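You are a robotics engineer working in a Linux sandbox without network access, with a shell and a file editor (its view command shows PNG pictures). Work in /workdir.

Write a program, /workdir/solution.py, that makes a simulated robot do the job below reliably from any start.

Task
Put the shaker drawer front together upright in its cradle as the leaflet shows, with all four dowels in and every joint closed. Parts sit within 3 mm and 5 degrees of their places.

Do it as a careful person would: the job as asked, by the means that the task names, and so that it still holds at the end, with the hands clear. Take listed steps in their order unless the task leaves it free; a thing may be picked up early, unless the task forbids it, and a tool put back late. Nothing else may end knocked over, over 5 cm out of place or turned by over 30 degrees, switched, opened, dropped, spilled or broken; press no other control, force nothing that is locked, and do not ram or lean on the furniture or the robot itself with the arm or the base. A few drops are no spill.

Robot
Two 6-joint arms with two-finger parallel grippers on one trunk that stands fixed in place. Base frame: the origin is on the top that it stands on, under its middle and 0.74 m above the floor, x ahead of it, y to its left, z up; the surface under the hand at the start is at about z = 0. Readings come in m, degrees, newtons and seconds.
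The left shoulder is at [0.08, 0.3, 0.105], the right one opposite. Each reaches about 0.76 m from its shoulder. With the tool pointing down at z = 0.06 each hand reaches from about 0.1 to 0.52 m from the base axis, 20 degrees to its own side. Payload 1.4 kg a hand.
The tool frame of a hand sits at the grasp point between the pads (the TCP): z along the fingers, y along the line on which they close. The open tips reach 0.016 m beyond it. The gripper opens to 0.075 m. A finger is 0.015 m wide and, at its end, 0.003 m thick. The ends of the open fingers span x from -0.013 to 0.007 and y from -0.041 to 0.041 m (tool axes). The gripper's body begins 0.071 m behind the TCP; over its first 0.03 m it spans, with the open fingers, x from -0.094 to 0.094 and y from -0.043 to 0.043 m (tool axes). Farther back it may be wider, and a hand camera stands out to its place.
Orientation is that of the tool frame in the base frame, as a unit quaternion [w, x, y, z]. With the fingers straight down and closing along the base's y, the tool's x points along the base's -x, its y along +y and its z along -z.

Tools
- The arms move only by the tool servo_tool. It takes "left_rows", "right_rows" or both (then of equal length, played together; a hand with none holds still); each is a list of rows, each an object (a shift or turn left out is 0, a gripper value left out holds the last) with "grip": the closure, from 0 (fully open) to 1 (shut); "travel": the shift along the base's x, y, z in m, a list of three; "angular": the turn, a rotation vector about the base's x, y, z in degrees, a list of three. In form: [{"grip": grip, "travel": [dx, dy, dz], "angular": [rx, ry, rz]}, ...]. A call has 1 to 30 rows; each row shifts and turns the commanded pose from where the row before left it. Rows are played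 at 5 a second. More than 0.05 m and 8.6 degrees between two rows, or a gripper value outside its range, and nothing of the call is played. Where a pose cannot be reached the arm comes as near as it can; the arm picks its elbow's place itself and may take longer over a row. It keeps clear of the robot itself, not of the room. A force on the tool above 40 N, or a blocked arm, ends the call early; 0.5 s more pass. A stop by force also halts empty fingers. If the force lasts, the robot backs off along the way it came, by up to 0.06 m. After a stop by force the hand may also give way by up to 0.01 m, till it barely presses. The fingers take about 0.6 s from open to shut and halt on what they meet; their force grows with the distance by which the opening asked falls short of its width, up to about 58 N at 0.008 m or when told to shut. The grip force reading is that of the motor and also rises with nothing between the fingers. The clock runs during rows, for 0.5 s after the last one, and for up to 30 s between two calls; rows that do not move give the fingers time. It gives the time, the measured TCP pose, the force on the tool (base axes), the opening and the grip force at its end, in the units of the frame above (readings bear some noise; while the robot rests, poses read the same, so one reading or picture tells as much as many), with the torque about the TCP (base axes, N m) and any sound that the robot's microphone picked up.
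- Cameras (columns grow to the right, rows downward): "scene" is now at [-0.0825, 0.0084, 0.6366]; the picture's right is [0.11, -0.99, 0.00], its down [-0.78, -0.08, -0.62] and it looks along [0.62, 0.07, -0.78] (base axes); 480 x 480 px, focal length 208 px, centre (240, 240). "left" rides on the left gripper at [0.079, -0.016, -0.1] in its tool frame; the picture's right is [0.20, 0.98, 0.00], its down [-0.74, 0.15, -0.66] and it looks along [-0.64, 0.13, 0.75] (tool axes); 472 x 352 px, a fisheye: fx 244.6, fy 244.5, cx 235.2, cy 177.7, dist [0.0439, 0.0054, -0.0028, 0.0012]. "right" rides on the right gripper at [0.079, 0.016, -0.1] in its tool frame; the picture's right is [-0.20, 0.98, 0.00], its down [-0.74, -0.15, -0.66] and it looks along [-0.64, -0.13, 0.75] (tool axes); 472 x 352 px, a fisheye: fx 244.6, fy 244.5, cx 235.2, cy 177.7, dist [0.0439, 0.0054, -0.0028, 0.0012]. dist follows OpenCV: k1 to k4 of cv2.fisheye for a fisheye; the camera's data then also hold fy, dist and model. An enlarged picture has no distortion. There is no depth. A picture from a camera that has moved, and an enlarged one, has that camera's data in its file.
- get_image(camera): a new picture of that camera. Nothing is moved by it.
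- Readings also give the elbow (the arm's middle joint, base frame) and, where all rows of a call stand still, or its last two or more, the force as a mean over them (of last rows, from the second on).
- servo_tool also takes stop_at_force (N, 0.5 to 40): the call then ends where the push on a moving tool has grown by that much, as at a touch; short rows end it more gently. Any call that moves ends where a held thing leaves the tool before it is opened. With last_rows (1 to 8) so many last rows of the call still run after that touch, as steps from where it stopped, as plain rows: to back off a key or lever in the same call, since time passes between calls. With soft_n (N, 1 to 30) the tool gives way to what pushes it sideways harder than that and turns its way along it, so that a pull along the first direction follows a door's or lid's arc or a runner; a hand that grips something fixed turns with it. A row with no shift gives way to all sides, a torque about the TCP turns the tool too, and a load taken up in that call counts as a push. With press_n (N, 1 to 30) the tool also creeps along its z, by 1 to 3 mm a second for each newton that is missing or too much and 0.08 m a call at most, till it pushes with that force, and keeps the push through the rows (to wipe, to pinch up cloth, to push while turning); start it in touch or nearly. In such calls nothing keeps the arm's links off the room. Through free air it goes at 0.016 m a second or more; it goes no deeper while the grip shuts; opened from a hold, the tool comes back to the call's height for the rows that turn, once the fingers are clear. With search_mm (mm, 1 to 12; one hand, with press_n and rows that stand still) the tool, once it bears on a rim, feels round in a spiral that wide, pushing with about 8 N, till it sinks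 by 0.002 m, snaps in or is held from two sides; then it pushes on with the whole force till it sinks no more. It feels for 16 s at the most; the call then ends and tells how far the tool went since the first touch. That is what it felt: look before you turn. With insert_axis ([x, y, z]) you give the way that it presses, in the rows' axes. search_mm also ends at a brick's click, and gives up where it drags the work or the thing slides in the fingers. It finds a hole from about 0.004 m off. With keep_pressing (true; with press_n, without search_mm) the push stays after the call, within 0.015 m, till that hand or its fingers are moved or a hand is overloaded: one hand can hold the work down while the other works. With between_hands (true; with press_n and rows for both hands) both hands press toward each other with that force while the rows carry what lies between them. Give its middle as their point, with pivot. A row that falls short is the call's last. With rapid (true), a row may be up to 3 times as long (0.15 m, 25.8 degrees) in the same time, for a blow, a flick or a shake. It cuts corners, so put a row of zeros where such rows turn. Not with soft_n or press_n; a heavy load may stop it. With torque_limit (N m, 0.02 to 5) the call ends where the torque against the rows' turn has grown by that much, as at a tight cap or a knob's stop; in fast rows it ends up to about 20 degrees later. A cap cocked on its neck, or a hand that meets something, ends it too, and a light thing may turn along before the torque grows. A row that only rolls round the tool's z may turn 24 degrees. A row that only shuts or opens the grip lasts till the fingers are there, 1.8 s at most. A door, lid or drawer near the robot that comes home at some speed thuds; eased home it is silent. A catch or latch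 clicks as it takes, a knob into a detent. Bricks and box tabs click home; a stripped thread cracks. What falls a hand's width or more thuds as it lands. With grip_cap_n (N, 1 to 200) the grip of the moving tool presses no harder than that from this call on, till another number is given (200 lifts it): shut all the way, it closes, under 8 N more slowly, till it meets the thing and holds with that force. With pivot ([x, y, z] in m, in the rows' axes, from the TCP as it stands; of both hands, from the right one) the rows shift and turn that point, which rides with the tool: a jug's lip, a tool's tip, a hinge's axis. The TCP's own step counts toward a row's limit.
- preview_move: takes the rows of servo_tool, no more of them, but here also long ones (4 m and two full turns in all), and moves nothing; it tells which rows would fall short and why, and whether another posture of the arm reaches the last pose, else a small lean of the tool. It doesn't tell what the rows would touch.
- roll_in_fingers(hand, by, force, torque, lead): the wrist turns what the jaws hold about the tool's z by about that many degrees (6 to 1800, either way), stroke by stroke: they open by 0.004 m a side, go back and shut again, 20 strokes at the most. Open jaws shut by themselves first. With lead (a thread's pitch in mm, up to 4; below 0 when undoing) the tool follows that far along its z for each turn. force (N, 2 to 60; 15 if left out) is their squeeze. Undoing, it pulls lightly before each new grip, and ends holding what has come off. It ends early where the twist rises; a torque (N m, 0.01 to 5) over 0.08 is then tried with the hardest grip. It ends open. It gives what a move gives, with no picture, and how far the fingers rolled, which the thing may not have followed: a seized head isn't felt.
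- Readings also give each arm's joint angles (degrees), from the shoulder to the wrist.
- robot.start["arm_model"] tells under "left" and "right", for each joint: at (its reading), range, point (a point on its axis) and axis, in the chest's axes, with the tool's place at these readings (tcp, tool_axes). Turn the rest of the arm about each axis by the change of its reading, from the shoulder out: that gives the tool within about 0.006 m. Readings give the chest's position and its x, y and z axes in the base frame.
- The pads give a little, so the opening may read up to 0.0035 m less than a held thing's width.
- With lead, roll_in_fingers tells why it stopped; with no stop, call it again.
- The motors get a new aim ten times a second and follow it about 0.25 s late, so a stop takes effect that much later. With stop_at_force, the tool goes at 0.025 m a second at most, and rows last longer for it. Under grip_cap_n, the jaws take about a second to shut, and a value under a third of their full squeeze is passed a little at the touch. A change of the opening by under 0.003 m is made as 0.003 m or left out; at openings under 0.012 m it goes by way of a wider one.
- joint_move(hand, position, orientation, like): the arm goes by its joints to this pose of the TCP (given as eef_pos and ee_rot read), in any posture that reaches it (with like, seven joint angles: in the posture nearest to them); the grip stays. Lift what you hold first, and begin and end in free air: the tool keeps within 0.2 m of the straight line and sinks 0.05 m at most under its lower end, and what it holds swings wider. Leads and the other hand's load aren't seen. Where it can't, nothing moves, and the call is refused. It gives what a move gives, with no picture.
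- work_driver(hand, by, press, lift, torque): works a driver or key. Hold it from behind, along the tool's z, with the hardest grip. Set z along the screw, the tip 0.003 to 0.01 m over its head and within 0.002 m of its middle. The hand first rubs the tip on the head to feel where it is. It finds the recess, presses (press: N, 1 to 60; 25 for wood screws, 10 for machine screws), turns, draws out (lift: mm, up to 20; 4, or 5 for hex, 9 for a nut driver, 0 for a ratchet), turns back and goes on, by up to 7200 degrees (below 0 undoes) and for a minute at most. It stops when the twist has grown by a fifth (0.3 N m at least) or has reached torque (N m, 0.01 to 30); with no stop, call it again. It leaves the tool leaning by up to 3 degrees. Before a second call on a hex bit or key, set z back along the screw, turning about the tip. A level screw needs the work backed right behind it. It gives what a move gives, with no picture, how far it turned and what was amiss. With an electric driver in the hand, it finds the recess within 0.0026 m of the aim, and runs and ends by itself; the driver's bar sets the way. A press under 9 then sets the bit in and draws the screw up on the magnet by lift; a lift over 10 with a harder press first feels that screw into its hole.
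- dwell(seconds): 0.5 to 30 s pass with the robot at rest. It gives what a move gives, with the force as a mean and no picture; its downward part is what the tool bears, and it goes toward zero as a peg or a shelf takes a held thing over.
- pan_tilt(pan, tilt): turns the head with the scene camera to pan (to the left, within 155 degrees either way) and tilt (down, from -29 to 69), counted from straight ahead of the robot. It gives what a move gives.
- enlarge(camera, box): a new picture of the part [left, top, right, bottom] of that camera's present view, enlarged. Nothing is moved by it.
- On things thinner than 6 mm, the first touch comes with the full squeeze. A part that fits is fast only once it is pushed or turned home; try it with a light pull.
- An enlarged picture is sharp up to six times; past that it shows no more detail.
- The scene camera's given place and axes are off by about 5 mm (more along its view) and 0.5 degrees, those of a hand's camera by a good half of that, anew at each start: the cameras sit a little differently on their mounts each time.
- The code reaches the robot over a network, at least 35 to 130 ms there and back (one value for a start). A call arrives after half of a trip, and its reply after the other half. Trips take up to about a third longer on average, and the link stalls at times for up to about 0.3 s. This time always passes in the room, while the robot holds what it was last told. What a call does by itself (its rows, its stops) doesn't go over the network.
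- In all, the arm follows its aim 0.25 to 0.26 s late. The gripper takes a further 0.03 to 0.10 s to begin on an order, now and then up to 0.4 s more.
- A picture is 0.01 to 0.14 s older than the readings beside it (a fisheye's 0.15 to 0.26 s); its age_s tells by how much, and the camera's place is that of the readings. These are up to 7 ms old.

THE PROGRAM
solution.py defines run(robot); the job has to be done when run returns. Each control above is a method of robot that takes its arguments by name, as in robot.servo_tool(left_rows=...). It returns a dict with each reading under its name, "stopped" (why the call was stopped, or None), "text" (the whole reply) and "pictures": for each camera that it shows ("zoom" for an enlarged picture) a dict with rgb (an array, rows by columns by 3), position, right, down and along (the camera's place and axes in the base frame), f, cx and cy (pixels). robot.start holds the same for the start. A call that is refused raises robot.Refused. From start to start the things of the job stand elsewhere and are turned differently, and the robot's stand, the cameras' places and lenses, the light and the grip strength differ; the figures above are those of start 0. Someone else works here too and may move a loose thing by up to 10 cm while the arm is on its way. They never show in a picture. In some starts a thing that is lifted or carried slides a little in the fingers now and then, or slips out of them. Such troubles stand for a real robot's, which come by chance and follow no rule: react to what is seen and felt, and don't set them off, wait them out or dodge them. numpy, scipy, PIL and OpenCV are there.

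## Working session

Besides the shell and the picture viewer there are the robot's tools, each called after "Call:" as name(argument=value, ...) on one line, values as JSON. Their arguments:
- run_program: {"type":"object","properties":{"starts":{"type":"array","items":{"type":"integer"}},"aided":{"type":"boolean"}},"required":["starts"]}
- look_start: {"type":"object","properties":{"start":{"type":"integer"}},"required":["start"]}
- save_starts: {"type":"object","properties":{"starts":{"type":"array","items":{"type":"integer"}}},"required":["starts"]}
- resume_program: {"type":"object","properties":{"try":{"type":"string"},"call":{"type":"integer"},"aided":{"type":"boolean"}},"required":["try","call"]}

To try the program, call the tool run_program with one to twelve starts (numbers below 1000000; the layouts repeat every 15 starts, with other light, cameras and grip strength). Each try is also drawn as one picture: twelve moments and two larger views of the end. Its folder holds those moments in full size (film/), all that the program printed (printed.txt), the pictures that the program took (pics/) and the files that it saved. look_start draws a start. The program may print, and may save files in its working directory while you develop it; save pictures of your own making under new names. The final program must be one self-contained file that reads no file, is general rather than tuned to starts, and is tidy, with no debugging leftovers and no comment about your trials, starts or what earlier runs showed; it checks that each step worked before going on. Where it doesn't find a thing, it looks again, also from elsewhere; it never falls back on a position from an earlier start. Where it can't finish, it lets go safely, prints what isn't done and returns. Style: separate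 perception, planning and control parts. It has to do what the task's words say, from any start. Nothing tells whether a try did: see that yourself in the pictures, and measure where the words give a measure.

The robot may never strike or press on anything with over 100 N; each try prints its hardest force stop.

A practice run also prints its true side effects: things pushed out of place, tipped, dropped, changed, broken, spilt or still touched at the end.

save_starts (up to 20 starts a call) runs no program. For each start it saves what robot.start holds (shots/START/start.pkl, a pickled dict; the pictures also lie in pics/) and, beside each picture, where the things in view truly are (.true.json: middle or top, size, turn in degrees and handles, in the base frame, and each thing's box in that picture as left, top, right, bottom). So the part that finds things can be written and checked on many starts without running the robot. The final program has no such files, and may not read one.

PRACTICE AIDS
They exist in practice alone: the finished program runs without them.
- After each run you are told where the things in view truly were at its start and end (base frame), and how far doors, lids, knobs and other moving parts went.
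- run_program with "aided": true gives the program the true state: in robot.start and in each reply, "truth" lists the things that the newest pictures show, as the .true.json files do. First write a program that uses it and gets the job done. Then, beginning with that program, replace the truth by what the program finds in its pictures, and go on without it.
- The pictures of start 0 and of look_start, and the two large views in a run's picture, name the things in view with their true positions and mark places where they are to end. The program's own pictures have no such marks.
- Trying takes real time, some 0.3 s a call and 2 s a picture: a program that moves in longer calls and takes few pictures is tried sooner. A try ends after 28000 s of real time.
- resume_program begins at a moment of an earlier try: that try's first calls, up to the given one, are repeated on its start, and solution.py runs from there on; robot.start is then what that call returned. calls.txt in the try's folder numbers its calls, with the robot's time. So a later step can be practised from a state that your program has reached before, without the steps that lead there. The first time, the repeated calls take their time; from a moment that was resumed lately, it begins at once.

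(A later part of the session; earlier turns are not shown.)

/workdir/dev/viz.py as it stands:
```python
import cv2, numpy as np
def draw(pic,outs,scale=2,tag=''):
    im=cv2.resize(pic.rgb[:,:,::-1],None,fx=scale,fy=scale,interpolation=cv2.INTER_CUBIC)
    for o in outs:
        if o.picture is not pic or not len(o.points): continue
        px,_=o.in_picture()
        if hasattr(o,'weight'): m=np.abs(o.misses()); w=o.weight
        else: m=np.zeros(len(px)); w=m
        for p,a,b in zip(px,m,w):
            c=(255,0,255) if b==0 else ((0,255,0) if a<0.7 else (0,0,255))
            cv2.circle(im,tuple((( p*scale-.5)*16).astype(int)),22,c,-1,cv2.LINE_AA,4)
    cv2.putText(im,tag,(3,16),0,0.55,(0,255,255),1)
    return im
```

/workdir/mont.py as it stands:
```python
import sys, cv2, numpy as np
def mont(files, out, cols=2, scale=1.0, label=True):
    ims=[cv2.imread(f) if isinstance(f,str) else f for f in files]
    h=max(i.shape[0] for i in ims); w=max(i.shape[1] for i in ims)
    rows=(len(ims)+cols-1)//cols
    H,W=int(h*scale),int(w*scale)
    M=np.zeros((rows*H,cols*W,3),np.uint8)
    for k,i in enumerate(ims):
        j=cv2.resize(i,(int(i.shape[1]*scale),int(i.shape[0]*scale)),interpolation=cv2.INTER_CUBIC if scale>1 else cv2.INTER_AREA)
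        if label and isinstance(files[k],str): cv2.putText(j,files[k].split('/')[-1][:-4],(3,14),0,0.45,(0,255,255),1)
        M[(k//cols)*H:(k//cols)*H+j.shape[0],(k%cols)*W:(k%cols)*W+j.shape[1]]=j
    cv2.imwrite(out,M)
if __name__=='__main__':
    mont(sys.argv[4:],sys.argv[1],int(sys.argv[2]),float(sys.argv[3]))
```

```bash
cd /workdir && cat src/f2_planner.py src/g_arms.py
```

```text
from f_plans import *
# ======================================================================================
# Planning: which arm takes which part how
# ======================================================================================

HAND_OVER = 2.5  # the costs of these detours, in the terms of `strain`
STOPPING_SHORT = 2.5
SLIDING = 2.0
SHORT = 45 * MM  # how far above its seat a part that is guided may be let go
SLIDE_LIMITS = (38 * MM, 23 * DEG)  # how far from its own place a holder may be left
MEETING_SPACE = np.array([[0.12, -0.12, 0.16], [0.36, 0.12, 0.36]])


class Planner:
    """Weighs the ways in which the two arms can get a part from where it is to its slot."""

    def __init__(self, world, arms, bed, fixtures):
        self.world, self.arms, self.bed, self.fixtures = world, arms, bed, fixtures

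    def other(self, arm):
        return self.arms[1 - self.arms.index(arm)]

    def obstacles(self, arm, without=(), other_arm=True):
        bodies = [thing for thing in self.world.things() if thing is not arm.held and thing not in without]
        other = self.other(arm)
        bodies += other.bodies() + [Body("camera", STALK, other.tool)] if other_arm else other.bodies()[-1:]
        return Obstacles(bodies + self.fixtures, self.world.table)

    def space(self, arm, without=()):
        return Space(arm.chain, arm.spheres(), self.obstacles(arm, without))

    def seat(self, slot):
        self.world.things()
        return slot.footing.axes(self.world.cradle, self.bed) @ slot.nominal

    def at_gate(self, slot, gate, above):
        """The pose of a part whose tips are this high over the mouths of a gate."""
        self.world.things()
        axes = gate.axes(self.world.cradle, self.bed)
        rise = np.mean(gate.mouths(self.world.cradle)[:, 2] - transform(axes, gate.points)[:, 2])
        return shift(z=rise) @ axes @ gate.offset(above) @ slot.nominal

    def holding_costs(self, arm, shape, poses, grasps, without=()):
        obstacles = self.obstacles(arm, without, False)
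        return reach_costs(arm.chain, arm.camera.relative[:3, 3], obstacles, shape, poses, grasps)

    def pick_costs(self, arm, part, grasps):
        return self.holding_costs(arm, part.shape, [part.T, shift(z=PICK_LIFT) @ part.T], grasps, [part])

    def place_costs(self, arm, slot, grasps):
        first, last = slot.gates[0], slot.gates[-1]
        way_in = [self.at_gate(slot, first, slot.clear + 6 * MM), self.at_gate(slot, last, 0.0)]
        carried_parts = [other.held for other in self.arms]
        costs, flips = self.holding_costs(arm, slot.shape, [self.seat(slot)] + way_in, grasps, carried_parts)
        if last.height > 2 * SHORT:
            short, short_flips = self.holding_costs(arm, slot.shape, [shift(z=SHORT) @ self.seat(slot)] + way_in, grasps,
                                                    carried_parts)
            is_better = short + STOPPING_SHORT < costs
            costs[is_better], flips[is_better] = short[is_better] + STOPPING_SHORT, short_flips[is_better]
        return costs + [grasp.cost for grasp in grasps], flips

    def prospects(self, slot):
        """For each arm: the cost of placing with each grasp, and that of doing so after handing over."""
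        direct = {arm: self.place_costs(arm, slot, GRASPS[slot.shape])[0] for arm in self.arms}
        return {arm: (direct[arm], HAND_OVER + min(direct[self.other(arm)].min(), HAND_OVER + direct[arm].min()))
                for arm in self.arms}

    @staticmethod
    def onward(prospect, grasps):
        direct, detour = prospect
        return np.minimum(direct, detour + 0.3 * np.array([grasp.cost for grasp in grasps]))

    def loose_parts(self, shape):
        return [part for part in self.world.parts if part.shape is shape and part.slot is None and part.frame]

    def pick(self, slot, prospects):
        """The cost, the arm, the part and the grasp of the best way to begin; None if there is none."""
        grasps, options = GRASPS[slot.shape], []
        for arm, part in itertools.product(self.arms, self.loose_parts(slot.shape)):
            costs, flips = self.pick_costs(arm, part, grasps)
            costs += self.onward(prospects[arm], grasps)
            best = costs.argmin()
            if np.isfinite(costs[best]):
                options.append((costs[best], arm, part, grasps[best].on(flips[best])))
        return min(options, key=lambda option: option[0], default=None)

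    def repick(self, part, goal, without=()):
        """The arm and the grasp for moving a part from where it stands to a pose nearby; None if there is none."""
        grasps, options = GRASPS[part.shape], []
        poses = [part.T, goal, shift(z=PICK_LIFT / 2) @ part.T]
        for arm in self.arms:
            costs, flips = self.holding_costs(arm, part.shape, poses, grasps, [part, *without])
            costs += [grasp.cost for grasp in grasps]
            best = costs.argmin()
            if np.isfinite(costs[best]):
                options.append((costs[best], arm, grasps[best].on(flips[best])))
        return min(options, key=lambda option: option[0])[1:] if options else None

    def better_place(self, holder, home, prospects):
        """Where near its `home` a holder lets its parts be taken best, one for each of the prospects.

        None if no place is worth the sliding."""
        parts = self.world.contents(holder)
        grasps = GRASPS[parts[0].shape]
        onward = [{arm: self.onward(prospect[arm], grasps) for arm in self.arms} for prospect in prospects]

        def cost_at(T):
            costs = np.full((len(parts), len(onward)), 30.0)
            for (row, part), arm in itertools.product(enumerate(parts), self.arms):
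                at = T @ part.frame.relative
                picking = reach_costs(arm.chain, None, None, part.shape, [at, shift(z=PICK_LIFT) @ at], grasps)[0]
                costs[row] = np.minimum(costs[row], [(picking + rest[arm]).min() for rest in onward])
            return min(costs[order, range(len(order))].sum() for order in itertools.permutations(range(len(parts))))

        reach, swing = SLIDE_LIMITS
        others = Obstacles([thing for thing in self.world.things() if thing is not holder and thing not in parts]
                           + [arm.bodies()[-1] for arm in self.arms])
        rim, options = holder.shape.skin(0.015), [(cost_at(holder.T) - SLIDING, None)]
        shifts = [(0, 0)] + [share * reach * np.array([math.cos(a), math.sin(a)])
                             for share in (0.5, 1.0) for a in np.arange(0, 360, 30) * DEG]
        for (x, y), yaw in itertools.product(shifts, np.linspace(-swing, swing, 7)):
            T = shift(x, y) @ home @ turn(z=yaw)
            gaps = others.gaps(placed(np.array([blend(holder.T, T, share) for share in (0, 0.5, 1)]), rim), 0.0)
            if gaps[1:].min() > min(gaps[0], 12 * MM):
                options.append((cost_at(T) + 0.4 * (math.hypot(x, y) / reach) ** 2 + 0.4 * (yaw / swing) ** 2, T))
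        return min(options, key=lambda option: option[0])[1]

    def meeting(self, giver, costs):
        """A posture in which the giver can hand its part over, and the grasp, cheap by `costs`, to take it with."""
        taker, part, random = self.other(giver), giver.held, np.random.default_rng(0)
        options = self._second_grasps(giver, costs, random)
        poses = np.tile(np.eye(4), (20000, 1, 1))
        poses[:, :3, :3] = Rotation.random(len(poses), random_state=0).as_matrix()
        poses[:, :3, 3] = random.uniform(*MEETING_SPACE, (len(poses), 3))
        poses = poses @ inverse(part.frame.relative)
        backs = np.array([shift(z=-back) for back in (0, BACK_OFF, 1.5 * BACK_OFF)])
        giving = giver.chain.solve(poses @ backs[:2, None])
        chosen = np.flatnonzero(giver.chain.margin(giving).min(0) > 10 * DEG)
        chosen = chosen[Space(giver.chain, giver.spheres(), self.obstacles(giver, (), False)).clearance(giving[0, chosen])
                        > 30 * MM]
        if not options or not len(chosen):
            return None
        giving, poses = giving[:, chosen], poses[chosen]
        targets = (poses @ part.frame.relative)[:, None] @ np.array([grasp.T for grasp in options])
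        taking = taker.chain.solve(targets @ backs[:, None, None])
        total = (strain(taker.chain.margin(taking).min(0)) + [grasp.cost for grasp in options]
                 + (strain(giver.chain.margin(giving).min(0)) + poses[:, 2, 2] + 5 * poses[:, 2, 3])[:, None]
                 + targets[..., 2, 2])
        bodies = [thing for thing in self.world.things() if thing is not part] + self.fixtures + giver.bodies()[-1:]
        spheres = tool_spheres(FULL_OPENING, taker.camera.relative[:3, 3])
        for row, column in zip(*np.unravel_index(np.argsort(total, axis=None)[:300], total.shape)):
            obstacles = Obstacles(bodies + link_bodies(giver.chain, giving[0, row]), self.world.table)
            if np.isfinite(total[row, column]) and Space(taker.chain, spheres, obstacles).clearance(
                    taking[:, row, column]).min() > 25 * MM:
                return giving[0, row], options[column]
        return None

    def _second_grasps(self, giver, costs, random):
        """Grasps, with their costs, for which the giver's fingers leave room."""
        part, here = giver.held, Frame(np.eye(4))
        grasps = [Grasp(flip @ grasp.T, grasp.width, cost) for cost, grasp in zip(costs, GRASPS[part.shape])
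                  if cost < costs.min() + 6 for flip in SYMMETRIES[part.shape]]
        grasps = [grasps[i] for i in random.permutation(len(grasps))[:1200]]
        if not grasps:
            return []
        gripper = Obstacles(gripper_bodies(here, giver.opening + FINGER_ROOM, np.eye(4)) + [Body("camera", STALK, here)])
        centres, radii = tool_spheres(grasps[0].width + FINGER_ROOM, self.other(giver).camera.relative[:3, 3])
        poses = part.frame.relative @ np.array([grasp.T for grasp in grasps])
        apart = [poses] + [moved for back in (BACK_OFF / 2, BACK_OFF) for moved in (poses @ shift(z=-back), shift(z=back) @ poses)]
        gaps = np.min([gripper.gaps(placed(moved, centres), radii) for moved in apart], axis=0)
        for grasp, crowding in zip(grasps, strain(np.inf, gaps / 2)):
            grasp.cost += crowding
        return sorted((grasp for grasp in grasps if np.isfinite(grasp.cost)), key=lambda grasp: grasp.cost)[:60]
from f2_planner import *
# ======================================================================================
# Control: the arms
# ======================================================================================


BLOCKED = 10.0  # a force, in N, that the joints' friction does not explain


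class Setback(Exception):
    """A step did not go as planned and has to be taken up again."""


class Stopped(Setback):
    """The robot ended a move early."""


def read_pose(reply, hand):
    w, x, y, z = reply[hand + "_ee_rot"]
    return pose(Rotation.from_quat([x, y, z, w]).as_matrix(), reply[hand + "_eef_pos"])


class Arm:
    """One arm: its readings, the pose that it was last told, where it truly is and what it holds."""

    def __init__(self, robot, hand):
        start = robot.start
        self.robot, self.hand, self.held, self.lead = robot, hand, None, np.zeros(6)
        nominal = Chain(start["arm_model"][hand], np.array(start["chest position"]))
        self.aim = read_pose(start, hand)
        self.tool = ToolPlacement(nominal, nominal.solve(self.aim))
        self.lens = Picture(start["pictures"][hand])
        self.camera = Placement(inverse(self.aim) @ self.lens.given, spread(2.8, 0.3), spread(0.01, 0.003), self.tool)
        self.lens.frame = self.camera
        self._absorb(start)

    @property
    def chain(self):
        return self.tool.chain

    @property
    def T(self):
        return self.tool.predict()

    def posture(self):
        return self.tool.q + self.tool.joint_errors(self.tool.q)

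    def _absorb(self, reply):
        self.read = read_pose(reply, self.hand)
        self.tool.moved_to(self.tool.nominal.solve(self.read))
        self.opening, self.force = reply[self.hand + "_grip_width"], np.array(reply[self.hand + "_force"])

    def bodies(self):
        """The arm as bodies; the first two are its fingers."""
        self.tool.predict()
        foot = Body("foot", ARM_FOOT, Frame(pose(None, self.chain.base * [1, 1, 0])))
        return gripper_bodies(self.tool, self.opening, np.eye(4)) + link_bodies(self.chain, self.posture()) + [foot]

    def spheres(self):
        """Spheres that cover the gripper and its load, in the tool's axes."""
        centres, radii = tool_spheres(self.opening, self.camera.relative[:3, 3])
        if self.held is None:
            return centres, radii
        load = transform(self.held.frame.relative, self.held.shape.skin(0.015))
        return np.vstack([centres, load]), np.r_[radii, np.full(len(load), 1 * MM)]

    def play(self, aims, grip=None, still_rows=3):
        """Tells the arm these poses, in the terms of its readings, one a row, and lets it come to rest."""
        aims = list(aims) + [aims[-1]] * still_rows
        for first in range(0, len(aims), 30):
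            rows = []
            for aim in aims[first:first + 30]:
                rows.append({"travel": (aim[:3, 3] - self.aim[:3, 3]).tolist(),
                             "angular": np.degrees(rotation_vector(aim[:3, :3] @ self.aim[:3, :3].T)).tolist()})
                if grip is not None:
                    rows[-1]["grip"] = grip
                self.aim = aim
            reply = self.robot.servo_tool(**{self.hand + "_rows": rows})
            self._absorb(reply)
            if reply["stopped"]:
                self.aim, self.tool.push = self.read, 0.0
                raise Stopped(f"the {self.hand} arm was stopped: {reply['stopped']}")

    def told(self):
        return self.tool.nominal.solve(self.aim)

    def follow(self, route, pace=1.0):
        """Runs through joint readings, evenly and with a gentle start and end."""
        nominal = self.tool.nominal
        q = np.vstack([joint_line(a, b, 1 * DEG) for a, b in zip([self.told(), *route], route)])
        poses = nominal.forward(q)
        turns = np.linalg.norm(rotation_vector(poses[:-1, :3, :3].transpose(0, 2, 1) @ poses[1:, :3, :3]), axis=1)
        shifts = np.linalg.norm(np.diff(poses[:, :3, 3], axis=0), axis=1)
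        joints = np.abs(np.diff(q, axis=0)).max(1)
        lengths = np.r_[0, np.cumsum(np.maximum.reduce([shifts / 0.035, turns / (6.5 * DEG), joints / (7 * DEG)]))]
        count = math.ceil(lengths[-1] / pace) + 2
        speeds = np.minimum(np.minimum(np.arange(count), np.arange(count)[::-1]) + 1.0, 3.0)
        stations = np.cumsum(speeds) / speeds.sum() * lengths[-1]
        self.play(nominal.forward(np.stack([np.interp(stations, lengths, joint) for joint in q.T], 1)))

    def readings_at(self, T):
        return self.tool.readings_for(self.chain.solve(T))

    def glide(self, T, pace=0.3):
        """Moves the tool along a straight line, with the command as far ahead of the joints as it is now."""
        start, lead = self.T, self.told() - self.tool.q
        count = 1 + int(np.linalg.norm(T[:3, 3] - start[:3, 3]) / (10 * MM))
        poses = [eased(self.chain, blend(start, T, k / count)) for k in range(1, count + 1)]
        self.follow([self.readings_at(between) + lead for between in poses], pace)

    def withdraw(self, way, pace=0.2):
        """Shifts the tool by this much, and makes up for what the joints' friction has held back."""
        goal = pose(None, way) @ self.T
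        for _ in range(3):
            if (goal[:3, 3] - self.T[:3, 3]) @ unit(way) > 4 * MM:
                self.glide(goal, pace)

    def misses(self, T, points):
        """How far points, given in the tool's axes, are from where they are with the tool at T."""
        return transform(self.T, points) - transform(T, points)

    def steer(self, T, points=np.zeros((1, 3)), tolerance=0.3 * MM, tries=6):
        """Urges the joints through their friction until the points stand as they do with the tool at T.

        Small errors of height and lean are left alone, as undoing them would turn the friction round."""
        for attempt in range(tries + 1):
            misses, pivot = self.misses(T, points), transform(self.T, points.mean(0))
            step, twist = -misses.mean(0), rotation_vector(T[:3, :3] @ self.T[:3, :3].T)
            step[2] *= abs(step[2]) > 1.5 * MM
            twist[:2] *= np.linalg.norm(twist[:2]) > 0.6 * DEG
            miss = np.linalg.norm(misses[:, :2], axis=1).max()
            if np.linalg.norm(self.force) > BLOCKED:
                return
            if attempt == tries or (miss < tolerance and not step[2] and not twist[:2].any()):
                self.lead = self.told() - self.tool.q
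                return
            self.glide(pose(rotation(twist), pivot + step) @ pose(None, -pivot) @ self.T)

    def pushing(self, T, force, point=(0.0, 0.0, 0.0)):
        """How far each joint is to be told beyond its place for a point of the tool to push with a force."""
        return self.chain.force_torques(self.readings_at(T), force, point) / STIFFNESS

    def bear_down(self, poses, force, pace=0.25):
        """Goes through the tool poses with the lead that it had in free air, pushing down with this force, in N."""
        self.tool.loosen(abs(force - self.tool.push) / 10)
        self.tool.push = force
        with contextlib.suppress(Stopped):
            self.follow([self.readings_at(T) + self.lead + self.pushing(T, -force * UP) for T in poses], pace)

    def rock(self, T, points, force):
        """Keeps up the push at T while two points of the tool are pushed to and fro, out of step with each other."""
        steady = self.readings_at(T) + self.lead + self.pushing(T, -self.tool.push * UP)
        beats = np.arange(27)[:, None]
        swell = np.minimum(1.0, np.minimum(beats + 1, beats[::-1]) / 5)
        q = steady + swell * sum(np.sin(2 * math.pi * beats / period) * self.pushing(T, force, point)
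                                 for point, period in zip(points, (9, 13)))
        with contextlib.suppress(Stopped):
            self.play(self.tool.nominal.forward(q))

    def open_to(self, width):
        self.play([self.aim], 1 - min(width / FULL_OPENING, 1.0))

    def shut(self):
        self.play([self.aim], 1.0, 4)

    def grasp(self, known):
        """How the part is held now, at the cost of the most similar of the known grasps."""
        T = inverse(self.held.frame.relative)
        differences = SYMMETRIES[self.held.shape][:, None] @ np.array([grasp.T for grasp in known]) - T
        nearest = np.linalg.norm(differences * [1, 1, 1, 30], axis=(2, 3)).min(0).argmin()
        return Grasp(T, known[nearest].width, known[nearest].cost)

    def take(self, part):
        part.ride_on(self)
        self.held = part
        self.tool.loosen(0.7)
```

```bash
cd /workdir && cat src/h_eyes.py src/i_job.py
```

```text
from g_arms import *
# ======================================================================================
# Control: taking pictures and bringing what is known up to date
# ======================================================================================

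RESTING = {LEAFLET: (LEANING, (-140 * DEG, -40 * DEG)), RAIL: (shift(z=0.025), (-math.pi, 0.0))}
FOUND = 0.3  # the least merit of a search result that is followed up


class Eyes:
    """The three cameras."""

    def __init__(self, robot, world, arms):
        self.robot, self.world, self.arms = robot, world, arms
        self.lens = Picture(robot.start["pictures"]["scene"])
        self.pan_tilt = robot.start["head pan, tilt"]
        self.head = Placement(self.lens.given, spread((5, 5, 8), 0.5), spread(0.03, 0.003))
        self.lens.frame = self.head
        self.pole = Body("pole", POLE, Frame(shift(-0.1)))

    def robot_bodies(self):
        return [body for arm in self.arms for body in arm.bodies()]

    def _enlarged(self, camera, box):
        return self.robot.enlarge(camera=camera, box=[int(v) for v in box])["pictures"]["zoom"]

    def close_up(self, camera, lens, points):
        """An enlarged picture around the points, or None if they are out of view."""
        pixels = lens.project(points)
        if not lens.contains(pixels).any():
            return None
        low, high = np.maximum(pixels.min(0), 0), np.minimum(pixels.max(0), (lens.width, lens.height))
        half = int(np.clip((high - low).max() / 2, 40, 110))
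        middle = np.clip((low + high) / 2, half, np.array([lens.width, lens.height]) - half).astype(int)
        return Picture(self._enlarged(camera, np.r_[middle - half, middle + half]), lens.frame)

    def overview(self):
        """A sharp picture of the whole table from the head."""
        wide = self.robot.get_image(camera="scene")["pictures"]["scene"]
        lens = Picture(wide)
        self.head.relative = lens.given @ inverse(self.lens.given) @ self.head.relative
        self.head.predict()
        self.lens, lens.frame = lens, self.head
        size = lens.width // 3
        top = np.clip(lens.project(np.array([0.7, 0.0, 0.15]))[1] - 10, 0, size)
        tiles = [self._enlarged("scene", (x, y, x + size, y + size)) for y in (top, top + size) for x in (0, size, 2 * size)]
        return Picture(mosaic(wide, tiles, 3), self.head)

    def survey(self):
        """Finds every thing that is not where it was believed to be."""
        world, picture = self.world, self.overview()
        table = TableMap(picture)
        if world.table is None:
            world.set_table(table.table)
        for thing in world.things():
            table.explain(thing.shape, thing.T)
        fresh = []
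        for thing in [world.leaflet, world.cradle] + world.parts[:2] + world.holders:
            if thing.frame is None and self._search(table, thing):
                fresh.append(thing)
        sighting = Sighting(world, self.robot_bodies(), [picture])
        sighting.fit([thing for thing in sighting.things if thing.support is None], (20, 14, 9, 6))
        sighting.fit(sighting.things, (4, 3, 2))
        for holder in world.holders:
            if holder in fresh:
                sighting.search_near(holder)
        sighting.fit(sighting.things, (4, 3, 2))
        sighting.settle()
        for part in world.parts:
            if part in fresh or part.support in fresh:
                self.tell_groove(sighting, part)

    def _search(self, table, thing):
        attitude, yaws = RESTING.get(thing.shape, (np.eye(4), (-math.pi, 0.0)))
        contents = [(shape, at) for _, shape, at in CONTENTS.get(thing.shape, [])]
        T, merit = table.find(thing.shape, attitude, [c for c in contents if c[0] is not DOWEL], yaws)
        if merit < FOUND:
            return False
        thing.stand(T)
        for part, (_, at) in zip(self.world.contents(thing), contents):
            part.rest_in(thing, at)
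        for body in [thing] + self.world.contents(thing):
            table.explain(body.shape, body.T)
        return True

    @staticmethod
    def tell_groove(sighting, part):
        """Checks on which side of a part its groove is. Tells whether that is not the side believed so far."""
        poses = [part.frame.predict() @ flip for flip in LOOK_ALIKES.get(part.shape, ())]
        return bool(poses) and sighting.try_poses(part, poses, spread(0.5, 0.5), 12, (2, 2))

    def look(self, arm, spots=(), radius=0.03, from_head=True):
        """Measures the hand, its load and the things in its view; the spots get enlarged pictures."""
        wide = Picture(self.robot.get_image(camera=arm.hand)["pictures"][arm.hand], arm.camera)
        sighting = Sighting(self.world, self.robot_bodies(), [wide])
        still = [thing for thing in sighting.things if thing is not arm.held]
        is_mount_unsure = arm.held is None and np.diag(arm.camera.covariance)[:3].min() > (1 * MM) ** 2
        fingers = [body for body in sighting.scene if body.name == "finger" and body.frame is arm.tool and is_mount_unsure]
        self._line_up(arm, sighting, still)
        sighting.fit(still + fingers, (14, 9, 6, 4, 3))
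        for spot in spots:
            around = spot + radius * np.vstack([np.eye(3), -np.eye(3)])
            load = transform(arm.held.T, arm.held.shape.corners) if arm.held else around
            views = [(arm.hand, arm.lens, around),
                     ("scene", self.lens, np.vstack([around, load[np.linalg.norm(load - spot, axis=1) < 0.19]]))]
            sighting.pictures += filter(None, [self.close_up(*view) for view in views[:1 + from_head]])
        if len(sighting.pictures) > 1:
            sighting.fit(still + fingers, (6, 4))
        if arm.held:
            before = arm.held.frame.relative
            if sighting.search_near(arm.held):
                print("slid", step_between(before, arm.held.frame.relative) / np.repeat([MM, DEG], 3))
        sighting.fit(sighting.things + fingers, (4, 3, 2))
        sighting.settle(fingers)
        return sighting

    @staticmethod
    def _line_up(arm, sighting, still):
        """Turns the tool, with all that rides on it, so that the still things lie roughly right in its picture."""
        wide = sighting.pictures[0]
        middle, offset = best_shift(wide, [thing for thing in still if shows(wide, thing)], sighting.scene, 44)
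        seen, expected = wide.rays(np.array([middle + offset, middle]))
        eye = arm.camera.T[:3, 3]
        arm.tool.T = pose(None, eye) @ pose(rotation(np.cross(seen, expected))) @ pose(None, -eye) @ arm.tool.T
        for frame in [arm.camera] + ([arm.held.frame] if arm.held else []):
            frame.ride()
from h_eyes import *
# ======================================================================================
# Control: taking, carrying and letting go
# ======================================================================================

BERTH = 25 * MM


class Hands:
    """The moves that are the same for every part."""

    def __init__(self, world, arms, eyes, planner):
        self.world, self.arms, self.eyes, self.planner = world, arms, eyes, planner

    def raise_arms(self):
        for arm in self.arms:
            halfway = (arm.tool.q + PARKED) / 2
            arm.follow([np.r_[arm.tool.q[0], halfway[1:]], PARKED])

    def travel(self, arm, posture):
        route = PathFinder(self.planner.space(arm), arm.posture(), posture, BERTH).find()
        if route is None:
            raise Setback(f"there is no free way for the {arm.hand} arm")
        arm.follow([arm.tool.readings_for(q) for q in route[1:]])

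    def park(self, arm):
        if np.abs(arm.posture() - PARKED).max() > 8 * DEG:
            self.travel(arm, PARKED)

    def go_near(self, arm, T, ways, room=4 * DEG):
        """Takes the tool to the pose T shifted by the first of these ways for which the arm has room."""
        postures = arm.chain.solve(np.array([eased(arm.chain, pose(None, way) @ T, room) for way in ways]))
        fitness = np.minimum(arm.chain.margin(postures) / (2 * DEG), self.planner.space(arm).clearance(postures) / (8 * MM))
        self.travel(arm, postures[np.argmax(np.minimum(fitness, 1.0))])

    def depth_in(self, arm, part, T, way):
        """How far the tool has to go along a way from T until its fingers are off the part."""
        centres, radii = tool_spheres(0.0, arm.camera.relative[:3, 3])
        backs = np.arange(15, 125, 5) * MM
        gaps = Obstacles([part]).gaps(transform(T, centres) + backs[:, None, None] * way, radii)
        return backs[min(np.argmax(np.r_[gaps > 3 * MM, True]), len(backs) - 1)]

    def grip(self, arm, part, grasp, way=UP):
        """Closes the fingers on a part, coming in against `way` and looking twice on the way."""
        def target(back=0.0):
            self.world.things()
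            return pose(None, back * way) @ part.T @ grasp.T

        depth = self.depth_in(arm, part, target(), way)
        arm.open_to(grasp.width + 2 * FINGER_ROOM)
        self.go_near(arm, target(), (depth + np.arange(65, 0, -15) * MM)[:, None] * way)
        self.eyes.look(arm)
        if self.planner.space(arm, [part]).clearance(arm.chain.solve(target()[None]))[0] < 5 * MM:
            arm.open_to(grasp.width + FINGER_ROOM)
        arm.glide(target(depth + 8 * MM))
        sighting = self.eyes.look(arm, [target()[:3, 3]], from_head=False)
        print("groove", self.eyes.tell_groove(sighting, part), "depth", depth)
        arm.glide(target(18 * MM))
        for back in (10, 4, 0):
            arm.steer(target(back * MM), tolerance=0.8 * MM, tries=1 if back else 3)
        arm.shut()
        print("shut", arm.opening, arm.force)

    def let_go(self, arm, part, way=UP):
        """Opens the fingers, and draws them off the part."""
        arm.open_to(arm.opening + FINGER_ROOM)
        arm.held = None
        arm.tool.loosen(0.7)
        arm.withdraw((self.depth_in(arm, part, arm.T, way) + 10 * MM) * way)

    def pick(self, arm, part, grasp):
        self.park(self.planner.other(arm))
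        self.grip(arm, part, grasp)
        arm.take(part)
        arm.withdraw((PICK_LIFT + 4 * MM) * UP)
        self.eyes.look(arm)

    def hand_over(self, giver, costs):
        """Passes the part to the other arm, which takes it with a grasp that is cheap by `costs`."""
        taker, part = self.planner.other(giver), giver.held
        self.park(taker)
        meeting = self.planner.meeting(giver, costs)
        if meeting is None:
            raise Setback(f"there is no way to hand the {part.name} over")
        posture, grasp = meeting
        self.travel(giver, posture)
        self.eyes.look(giver)
        mark("offered")
        self.grip(taker, part, grasp, -(part.T @ grasp.T)[:3, 2])
        taker.take(part)
        self.let_go(giver, part, -giver.T[:3, 2])
        self.park(giver)
        self.eyes.look(taker)

    def slide(self, holder, T):
        """Slides a holder over the table, with one of its parts as a handle."""
        for part in self.world.contents(holder):
            option = self.planner.repick(part, T @ part.frame.relative, [holder, *self.world.contents(holder)])
            if option:
                arm, grasp = option
                self.park(self.planner.other(arm))
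                self.grip(arm, part, grasp)
                handle = inverse(arm.T) @ holder.T
                for pace in (0.15, 0.1):
                    arm.glide(T @ inverse(handle), pace)
                at = arm.T @ handle
                holder.frame.move_to(flat_pose(*at[:2, 3], heading(at)))
                self.world.things()
                self.let_go(arm, part)
                self.eyes.look(arm)
                return


# ======================================================================================
# Control: fitting a part
# ======================================================================================

HOVER = 3 * MM  # over a mouth, while the part is aimed
ENTERED = -1.5 * MM
SEATED = 1.2 * MM
HOPS = 30


class Fitting:
    """Puts the part that an arm holds into its slot."""

    def __init__(self, job, arm, slot):
        self.world, self.eyes, self.planner = job.world, job.eyes, job.planner
        self.arm, self.slot, self.part = arm, slot, arm.held

    def tool_at(self, T):
        return T @ inverse(self.part.frame.relative)

    def tips(self, gate):
        """The points of the part that go into the mouths of a gate."""
        return transform(inverse(gate.offset(0.0) @ self.slot.nominal), gate.points)

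    def offsets(self, gate):
        """How far the tips are from the mouths, in the cradle's axes."""
        goal, tips = self.planner.at_gate(self.slot, gate, 0.0), self.tips(gate)
        return (transform(self.part.T, tips) - transform(goal, tips)) @ self.world.cradle.T[:3, :3]

    def above(self, gate):
        return self.offsets(gate)[:, 2].max()

    def ends(self):
        """The two ends of the part, in its own axes."""
        return np.array([[e * self.part.shape.high[0] * 0.85, 0, 0] for e in SIDES])

    def heights(self):
        """How high the two ends of the part are above its seat."""
        seat = self.planner.seat(self.slot)
        return (transform(self.part.T, self.ends()) - transform(seat, self.ends()))[:, 2]

    def over_seat(self, height):
        return self.tool_at(shift(z=height) @ self.planner.seat(self.slot))

    def look(self, gate):
        self.eyes.look(self.arm, gate.mouths(self.world.cradle))
        self.say("look", gate)

    def say(self, tag, gate):
        print(tag, (self.offsets(gate) / MM).ravel(), "h", self.heights() / MM, "lean",
              step_between(self.planner.seat(self.slot), self.part.T)[3:] / DEG, "F", self.arm.force)

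    def steer(self, gate, above, aside, tries):
        T = pose(None, self.world.cradle.T[:3, :3] @ aside) @ self.planner.at_gate(self.slot, gate, above)
        self.arm.steer(self.tool_at(T), transform(self.part.frame.relative, self.tips(gate)), gate.play / 3, tries)
        self.say("steer", gate)

    def enter(self):
        """Gets the part through its gates. Where it comes down on a rim, it is lifted and aimed a little aside."""
        slot, misses = self.slot, dict.fromkeys(self.slot.gates, 0)
        self.arm.glide(self.tool_at(self.planner.at_gate(slot, slot.gates[0], slot.clear + 10 * MM)))
        self.look(slot.gates[0])
        for _ in range(HOPS):
            gate = next((gate for gate in slot.gates if self.above(gate) > ENTERED), None)
            if gate is None:
                return
            turned = misses[gate] * 137.5 * DEG
            spiral = 0.45 * math.sqrt(max(misses[gate] - 1, 0)) * np.array([0.6 * math.cos(turned), math.sin(turned), 0])
            print("hop", slot.gates.index(gate), misses[gate])
            self.hop(gate, gate.play * spiral)
            misses[gate] += 1
        raise Setback(f"the {slot.name} does not go in")

    def hop(self, gate, aside):
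        arm = self.arm
        if self.above(gate) < HOVER + 2 * MM:
            arm.bear_down([arm.T], 0.0)
            for _ in range(3):
                if self.above(gate) < HOVER + 3 * MM:
                    arm.glide(self.tool_at(self.planner.at_gate(self.slot, gate, HOVER + 6 * MM)), 0.15)
        for above in np.arange(self.above(gate) - (gate.pivot == math.inf) * 4 * MM, HOVER + 1 * MM, -4 * MM):
            self.steer(gate, above, aside, 1)
        for _ in range(3):
            self.steer(gate, HOVER, aside, 5)
            self.look(gate)
            if np.linalg.norm((self.offsets(gate) - aside)[:, :2], axis=1).max() < gate.play / 2:
                break
        for _ in range(2):
            way = self.planner.at_gate(self.slot, gate, -gate.depth) @ inverse(self.planner.at_gate(self.slot, gate, self.above(gate)))
            arm.glide(way @ arm.T, 0.05)
            self.say("down", gate)
            if self.above(gate) < 1 * MM - gate.depth:
                break
        if len(self.slot.gates) > 1 or self.above(gate) > ENTERED - 2 * MM:
            self.look(gate)

    def lowest(self):
        """How near to its seat the hand can bring the part without meeting anything."""
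        heights = np.arange(0, 2 * SHORT, 3 * MM)
        spheres = tool_spheres(self.arm.opening + FINGER_ROOM, self.arm.camera.relative[:3, 3])
        space = Space(self.arm.chain, spheres, self.planner.obstacles(self.arm))
        return heights[np.argmax(space.clearance(self.arm.chain.solve(np.array([self.over_seat(h) for h in heights]))) > 0)]

    def lower(self):
        """Lowers a part that has a long way to go in its grooves. Tells whether the hand can go all the way."""
        lowest = self.lowest() if self.heights().max() > 30 * MM else 0.0
        for _ in range(8):
            height = self.heights().max()
            if height < max(lowest + 6 * MM, 30 * MM):
                break
            self.arm.bear_down([self.over_seat(h) for h in np.linspace(height, max(height - 22 * MM, lowest), 4)[1:]], 1.0, 0.12)
            self.say("lower", self.slot.footing)
            self.look(self.slot.footing)
        return lowest == 0

    def drive_home(self):
        """Pushes harder and harder until the part is seated, and rocks it where it hangs on the lip of a groove."""
        arm, footing = self.arm, self.slot.footing
        for force in self.slot.pushes:
            arm.bear_down([self.over_seat(0.0)], force)
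            self.say(f"push {force}", footing)
            self.look(footing)
            if self.heights().max() > 4 * MM and self.part.shape in (PANEL, RAIL):
                feet = transform(self.part.frame.relative, self.ends()) - arm.T[2, :3] * self.part.shape.high[2]
                arm.rock(self.over_seat(0.0), feet, (1.0 + 0.25 * force) * self.world.cradle.T[:3, 1])
                self.say("rock", footing)
                self.look(footing)
            if self.heights().max() < (SEATED if self.slot.pushes is LOOSE_FIT else 0.0):
                break
        arm.bear_down([self.over_seat(self.heights().mean())], 1.0)
        self.say("eased", footing)


# ======================================================================================
# Control: the job
# ======================================================================================

class Job:
    def __init__(self, robot):
        self.world, self.slots = World(), assembly_steps()
        self.arms = [Arm(robot, hand) for hand in HANDS]
        self.eyes = Eyes(robot, self.world, self.arms)
        self.planner = Planner(self.world, self.arms, self.slots[0], [self.eyes.pole])
        self.hands = Hands(self.world, self.arms, self.eyes, self.planner)

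    def fetch(self, slot, prospects):
        if slot.shape is PANEL:
            self.bring_panels_near(slot, prospects)
        option = self.planner.pick(slot, prospects)
        if option is None:
            raise Setback(f"there is no part within reach for the {slot.name}")
        cost, arm, part, grasp = option
        print("==", slot.name, arm.hand, round(cost, 2), grasp.T[:3, 3] / MM, round(lean(grasp.T) / DEG), grasp.width)
        self.hands.pick(arm, part, grasp)
        mark("picked")

    def bring_panels_near(self, slot, prospects):
        holder = self.world.holders[1]
        later = [other for other in self.slots if other.shape is PANEL and other.part is None and other is not slot]
        if len(self.world.contents(holder)) == 1 + len(later):
            T = self.planner.better_place(holder, holder.home, [prospects] + [self.planner.prospects(s) for s in later])
            if T is not None:
                print("slide", step_between(holder.T, T) / np.repeat([MM, DEG], 3))
                self.hands.slide(holder, T)
                print("slid", step_between(holder.home, holder.T) / np.repeat([MM, DEG], 3))
                mark("slid")

    def carrier(self):
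        return next((arm for arm in self.arms if arm.held), None)

    def pass_on(self, slot, prospects):
        """Hands the part over until it is held in a way that is good for placing."""
        for _ in range(3):
            arm = self.carrier()
            part, taker = arm.held, self.planner.other(arm)
            costs, flips = self.planner.place_costs(arm, slot, [arm.grasp(GRASPS[part.shape])])
            print("as held", costs[0], "detour", prospects[arm][1])
            if costs[0] < prospects[arm][1] + 1.5:
                part.frame.redefine(inverse(flips[0]))
                return
            self.hands.hand_over(arm, self.planner.onward(prospects[taker], GRASPS[part.shape]))
            mark("handed")
        raise Setback(f"neither arm can place the {slot.name}")

    def place(self, slot):
        arm = self.carrier()
        fitting = Fitting(self, arm, slot)
        over = fitting.tool_at(self.planner.at_gate(slot, slot.gates[0], slot.clear))
        self.hands.go_near(arm, over, np.array([40, 25, 15, 8])[:, None] * MM * UP, 0.0)
        self.eyes.look(arm, [slot.gates[0].mouths(self.world.cradle).mean(0)])
        mark("over")
        fitting.enter()
        mark("entered")
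        self.finish(arm, slot, fitting)

    def finish(self, arm, slot, fitting):
        part, cradle = arm.held, self.world.cradle
        if fitting.lower():
            fitting.drive_home()
        part.rest_in(cradle, inverse(cradle.T) @ part.frame.predict())
        part.slot, slot.part = slot, part
        self.hands.let_go(arm, part)
        self.eyes.look(arm, slot.footing.mouths(cradle))
        print("left", step_between(cradle.T @ slot.nominal, part.T) / np.repeat([MM, DEG], 3))
        slot.is_done = True

    def do(self, slot):
        prospects = self.planner.prospects(slot)
        if self.carrier() is None:
            self.fetch(slot, prospects)
        self.pass_on(slot, prospects)
        self.place(slot)


def mark(name):
    pass
```

```bash
cd /workdir && cat solution.py && cat dev/harness.py && cat dev/cfg.json && ls dev runs jobs 2>/dev/null
```

```text
import sys; sys.path[:0]=['/workdir/dev','/workdir/src']
import harness as H
def body(job,fresh,cfg):
    if fresh:
        job.hands.raise_arms(); job.eyes.survey()
    for slot in job.slots[:cfg['upto']]:
        if not slot.is_done:
            H.mark(slot.name); job.do(slot)
def run(robot): H.session(robot,body)
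"""dev only: counts calls, saves states for resuming, draws the fits"""
import sys,os,io,json,pickle,time,glob,traceback,importlib
sys.path[:0]=['/workdir/dev','/workdir/src','/workdir']
import numpy as np, cv2
import i_job as J, d_world as W, a_geometry as A, h_eyes as E, g_arms as GA
from viz import draw
from mont import mont
np.set_printoptions(precision=1,suppress=True,linewidth=200)
SHAPES={n:v for m in (A,J) for n,v in vars(m).items() if isinstance(v,A.Shape)}
NAMES={id(v):n for n,v in SHAPES.items()}
class Robot:
    def __init__(s,robot,n=0): s.r=robot; s.n=n; s.start=robot.start; s.Refused=getattr(robot,'Refused',Exception); s.log=[]; s.last=None; s.pics=0
    def __getattr__(s,name):
        if name.startswith('_'): raise AttributeError(name)
        def f(**kw):
            r=getattr(s.r,name)(**kw); s.n+=1; s.pics+=name in ('get_image','enlarge')
            s.log.append((s.n,name,kw,{k:v for k,v in r.items() if k!='pictures'}))
            if 'clock' in r: s.last=r
            if r.get('stopped'): print(f'  [{s.n}] STOP',r['stopped'])
            snd=[l for l in r.get('text','').split('\n') if 'sound' in l or 'heard' in l]
            if snd: print(f'  [{s.n}]',snd)
            return r
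        return f
class P(pickle.Pickler):
    def persistent_id(s,o):
        if isinstance(o,Robot): return 'robot'
        if isinstance(o,A.Shape): return NAMES.get(id(o))
class U(pickle.Unpickler):
    def persistent_load(s,k): return s.robot if k=='robot' else SHAPES[k]
def dump(o,f):
    with open(f,'wb') as h: P(h).dump(o)
def load(f,robot=None):
    u=U(open(f,'rb')); u.robot=robot; return u.load()
CUR={}
def mark(name):
    r=CUR['robot']; dump(CUR['job'],f'state_{r.n}.pkl'); print(f'@{r.n} {name}')
def install(robot,cfg):
    CUR['robot']=robot; J.mark=mark; os.makedirs('fits',exist_ok=True); CUR['cal']=[]
    acc=W.Sighting.accept; look=E.Eyes.look; os.makedirs('looks',exist_ok=True)
    def look2(self,arm,*a,**k):
        dump((CUR['job'],arm,a,k,CUR["robot"].pics),f'looks/{CUR["robot"].n:04d}.pkl'); return look(self,arm,*a,**k)
    if not cfg.get('replay'): E.Eyes.look=look2
    def accept(self):
        fit=self.last; s=''
        for fr in fit.frames:
            if isinstance(fr,W.ToolPlacement):
                d=A.step_between(fr.pose_at(fr.q),fr.T); s+=f' tool {np.linalg.norm(d[:3])*1000:.1f}mm {np.degrees(np.linalg.norm(d[3:])):.2f}°'
                CUR['cal'].append((CUR["robot"].n,fr.nominal.base[1]>0,fr.q.copy(),fr.T.copy(),fit.covariance(fr)))
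        acc(self); s+=''.join(' ?'+t.name for t in self.things if t.is_doubted)
        bodies=list(dict.fromkeys(o.body for o in fit.outlines))
        s+=' | '+' '.join(f'{b.name[:3]}{"*" if isinstance(getattr(b,"support",0),GA.Arm) else ""}:{fit.support(b)[0]:.2f}/{fit.support(b)[1]}' for b in bodies if fit.support(b)[1]>8)
        if cfg.get('verbose',1): print(f'  [{CUR["robot"].n}] fit'+s)
        ims=[draw(p,fit.outlines,1.5 if p.width<600 else 1,f'{CUR["robot"].n}') for p,_ in fit.views]
        mont(ims,f'fits/{CUR["robot"].n:04d}.jpg',min(len(ims),3))
    W.Sighting.accept=accept
def migrate(job):
    new=J.assembly_steps()
    for a,b in zip(job.slots,new):
        b.part,b.is_done=a.part,a.is_done
        if b.part: b.part.slot=b
    job.slots=new
    job.planner=J.Planner(job.world,job.arms,new[0],[job.eyes.pole]); job.hands=J.Hands(job.world,job.arms,job.eyes,job.planner)
    for t in job.world.things():
        if not hasattr(t,'home'): t.home=t.T
    for a in job.arms:
        if not hasattr(a,'lead'): a.lead=np.zeros(6)
    return job
def session(raw,body):
    cfg=json.load(open('/workdir/dev/cfg.json')); t=time.time()
    if cfg.get('resume') and raw.start.get('clock')!=0:
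        n=int(cfg['resume'].split('_')[-1][:-4]); robot=Robot(raw,n); job=load(cfg['resume'],robot); fresh=False; migrate(job)
    else:
        robot=Robot(raw); job=J.Job(robot); fresh=True
    CUR['job']=job; install(robot,cfg)
    try: body(job,fresh,cfg)
    except Exception: print(traceback.format_exc()[-1200:])
    finally:
        pickle.dump((robot.log,CUR['cal']),open('log.pkl','wb')); mark('end'); print(f'{time.time()-t:.0f} s real')
{"upto":11,"verbose":1}
dev:
__pycache__
a_geometry_old.py
an.py
c_edges_old.py
cal1.pkl
cal1.py
cal2.pkl
cal2.py
cal3.pkl
cal3.py
cal4.py
cfg.json
data.py
ex.py
exp014.py
feas.py
feas2.py
feas3.py
feas4.py
feas5.py
feas6.py
fing.py
fing2.py
harness.py
inhand.py
jobs
lg.py
munt.py
replay.py
rp.py
search.pkl
shapes0.py
sol_main.py
sub.py
surveys.py
t.py
t_search.py
t_survey.py
viz.py

runs:
002_start1
003_start1
005_start1
006_start1
007_start1
008_start0
008_start1
008_start2
008_start3
008_start4
008_start5
008_start6
008_start7
009_start10
009_start11
009_start12
009_start13
009_start14
009_start8
009_start9
010_start15
011_start0
012_start0
013_start0
014_start0
015_start0
016_start0
017_start0
018_start0
018_start4
018_start5
018_start6
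019_start4
020_start4
021_start17
021_start19
021_start20
021_start24
021_start28
021_start30
```

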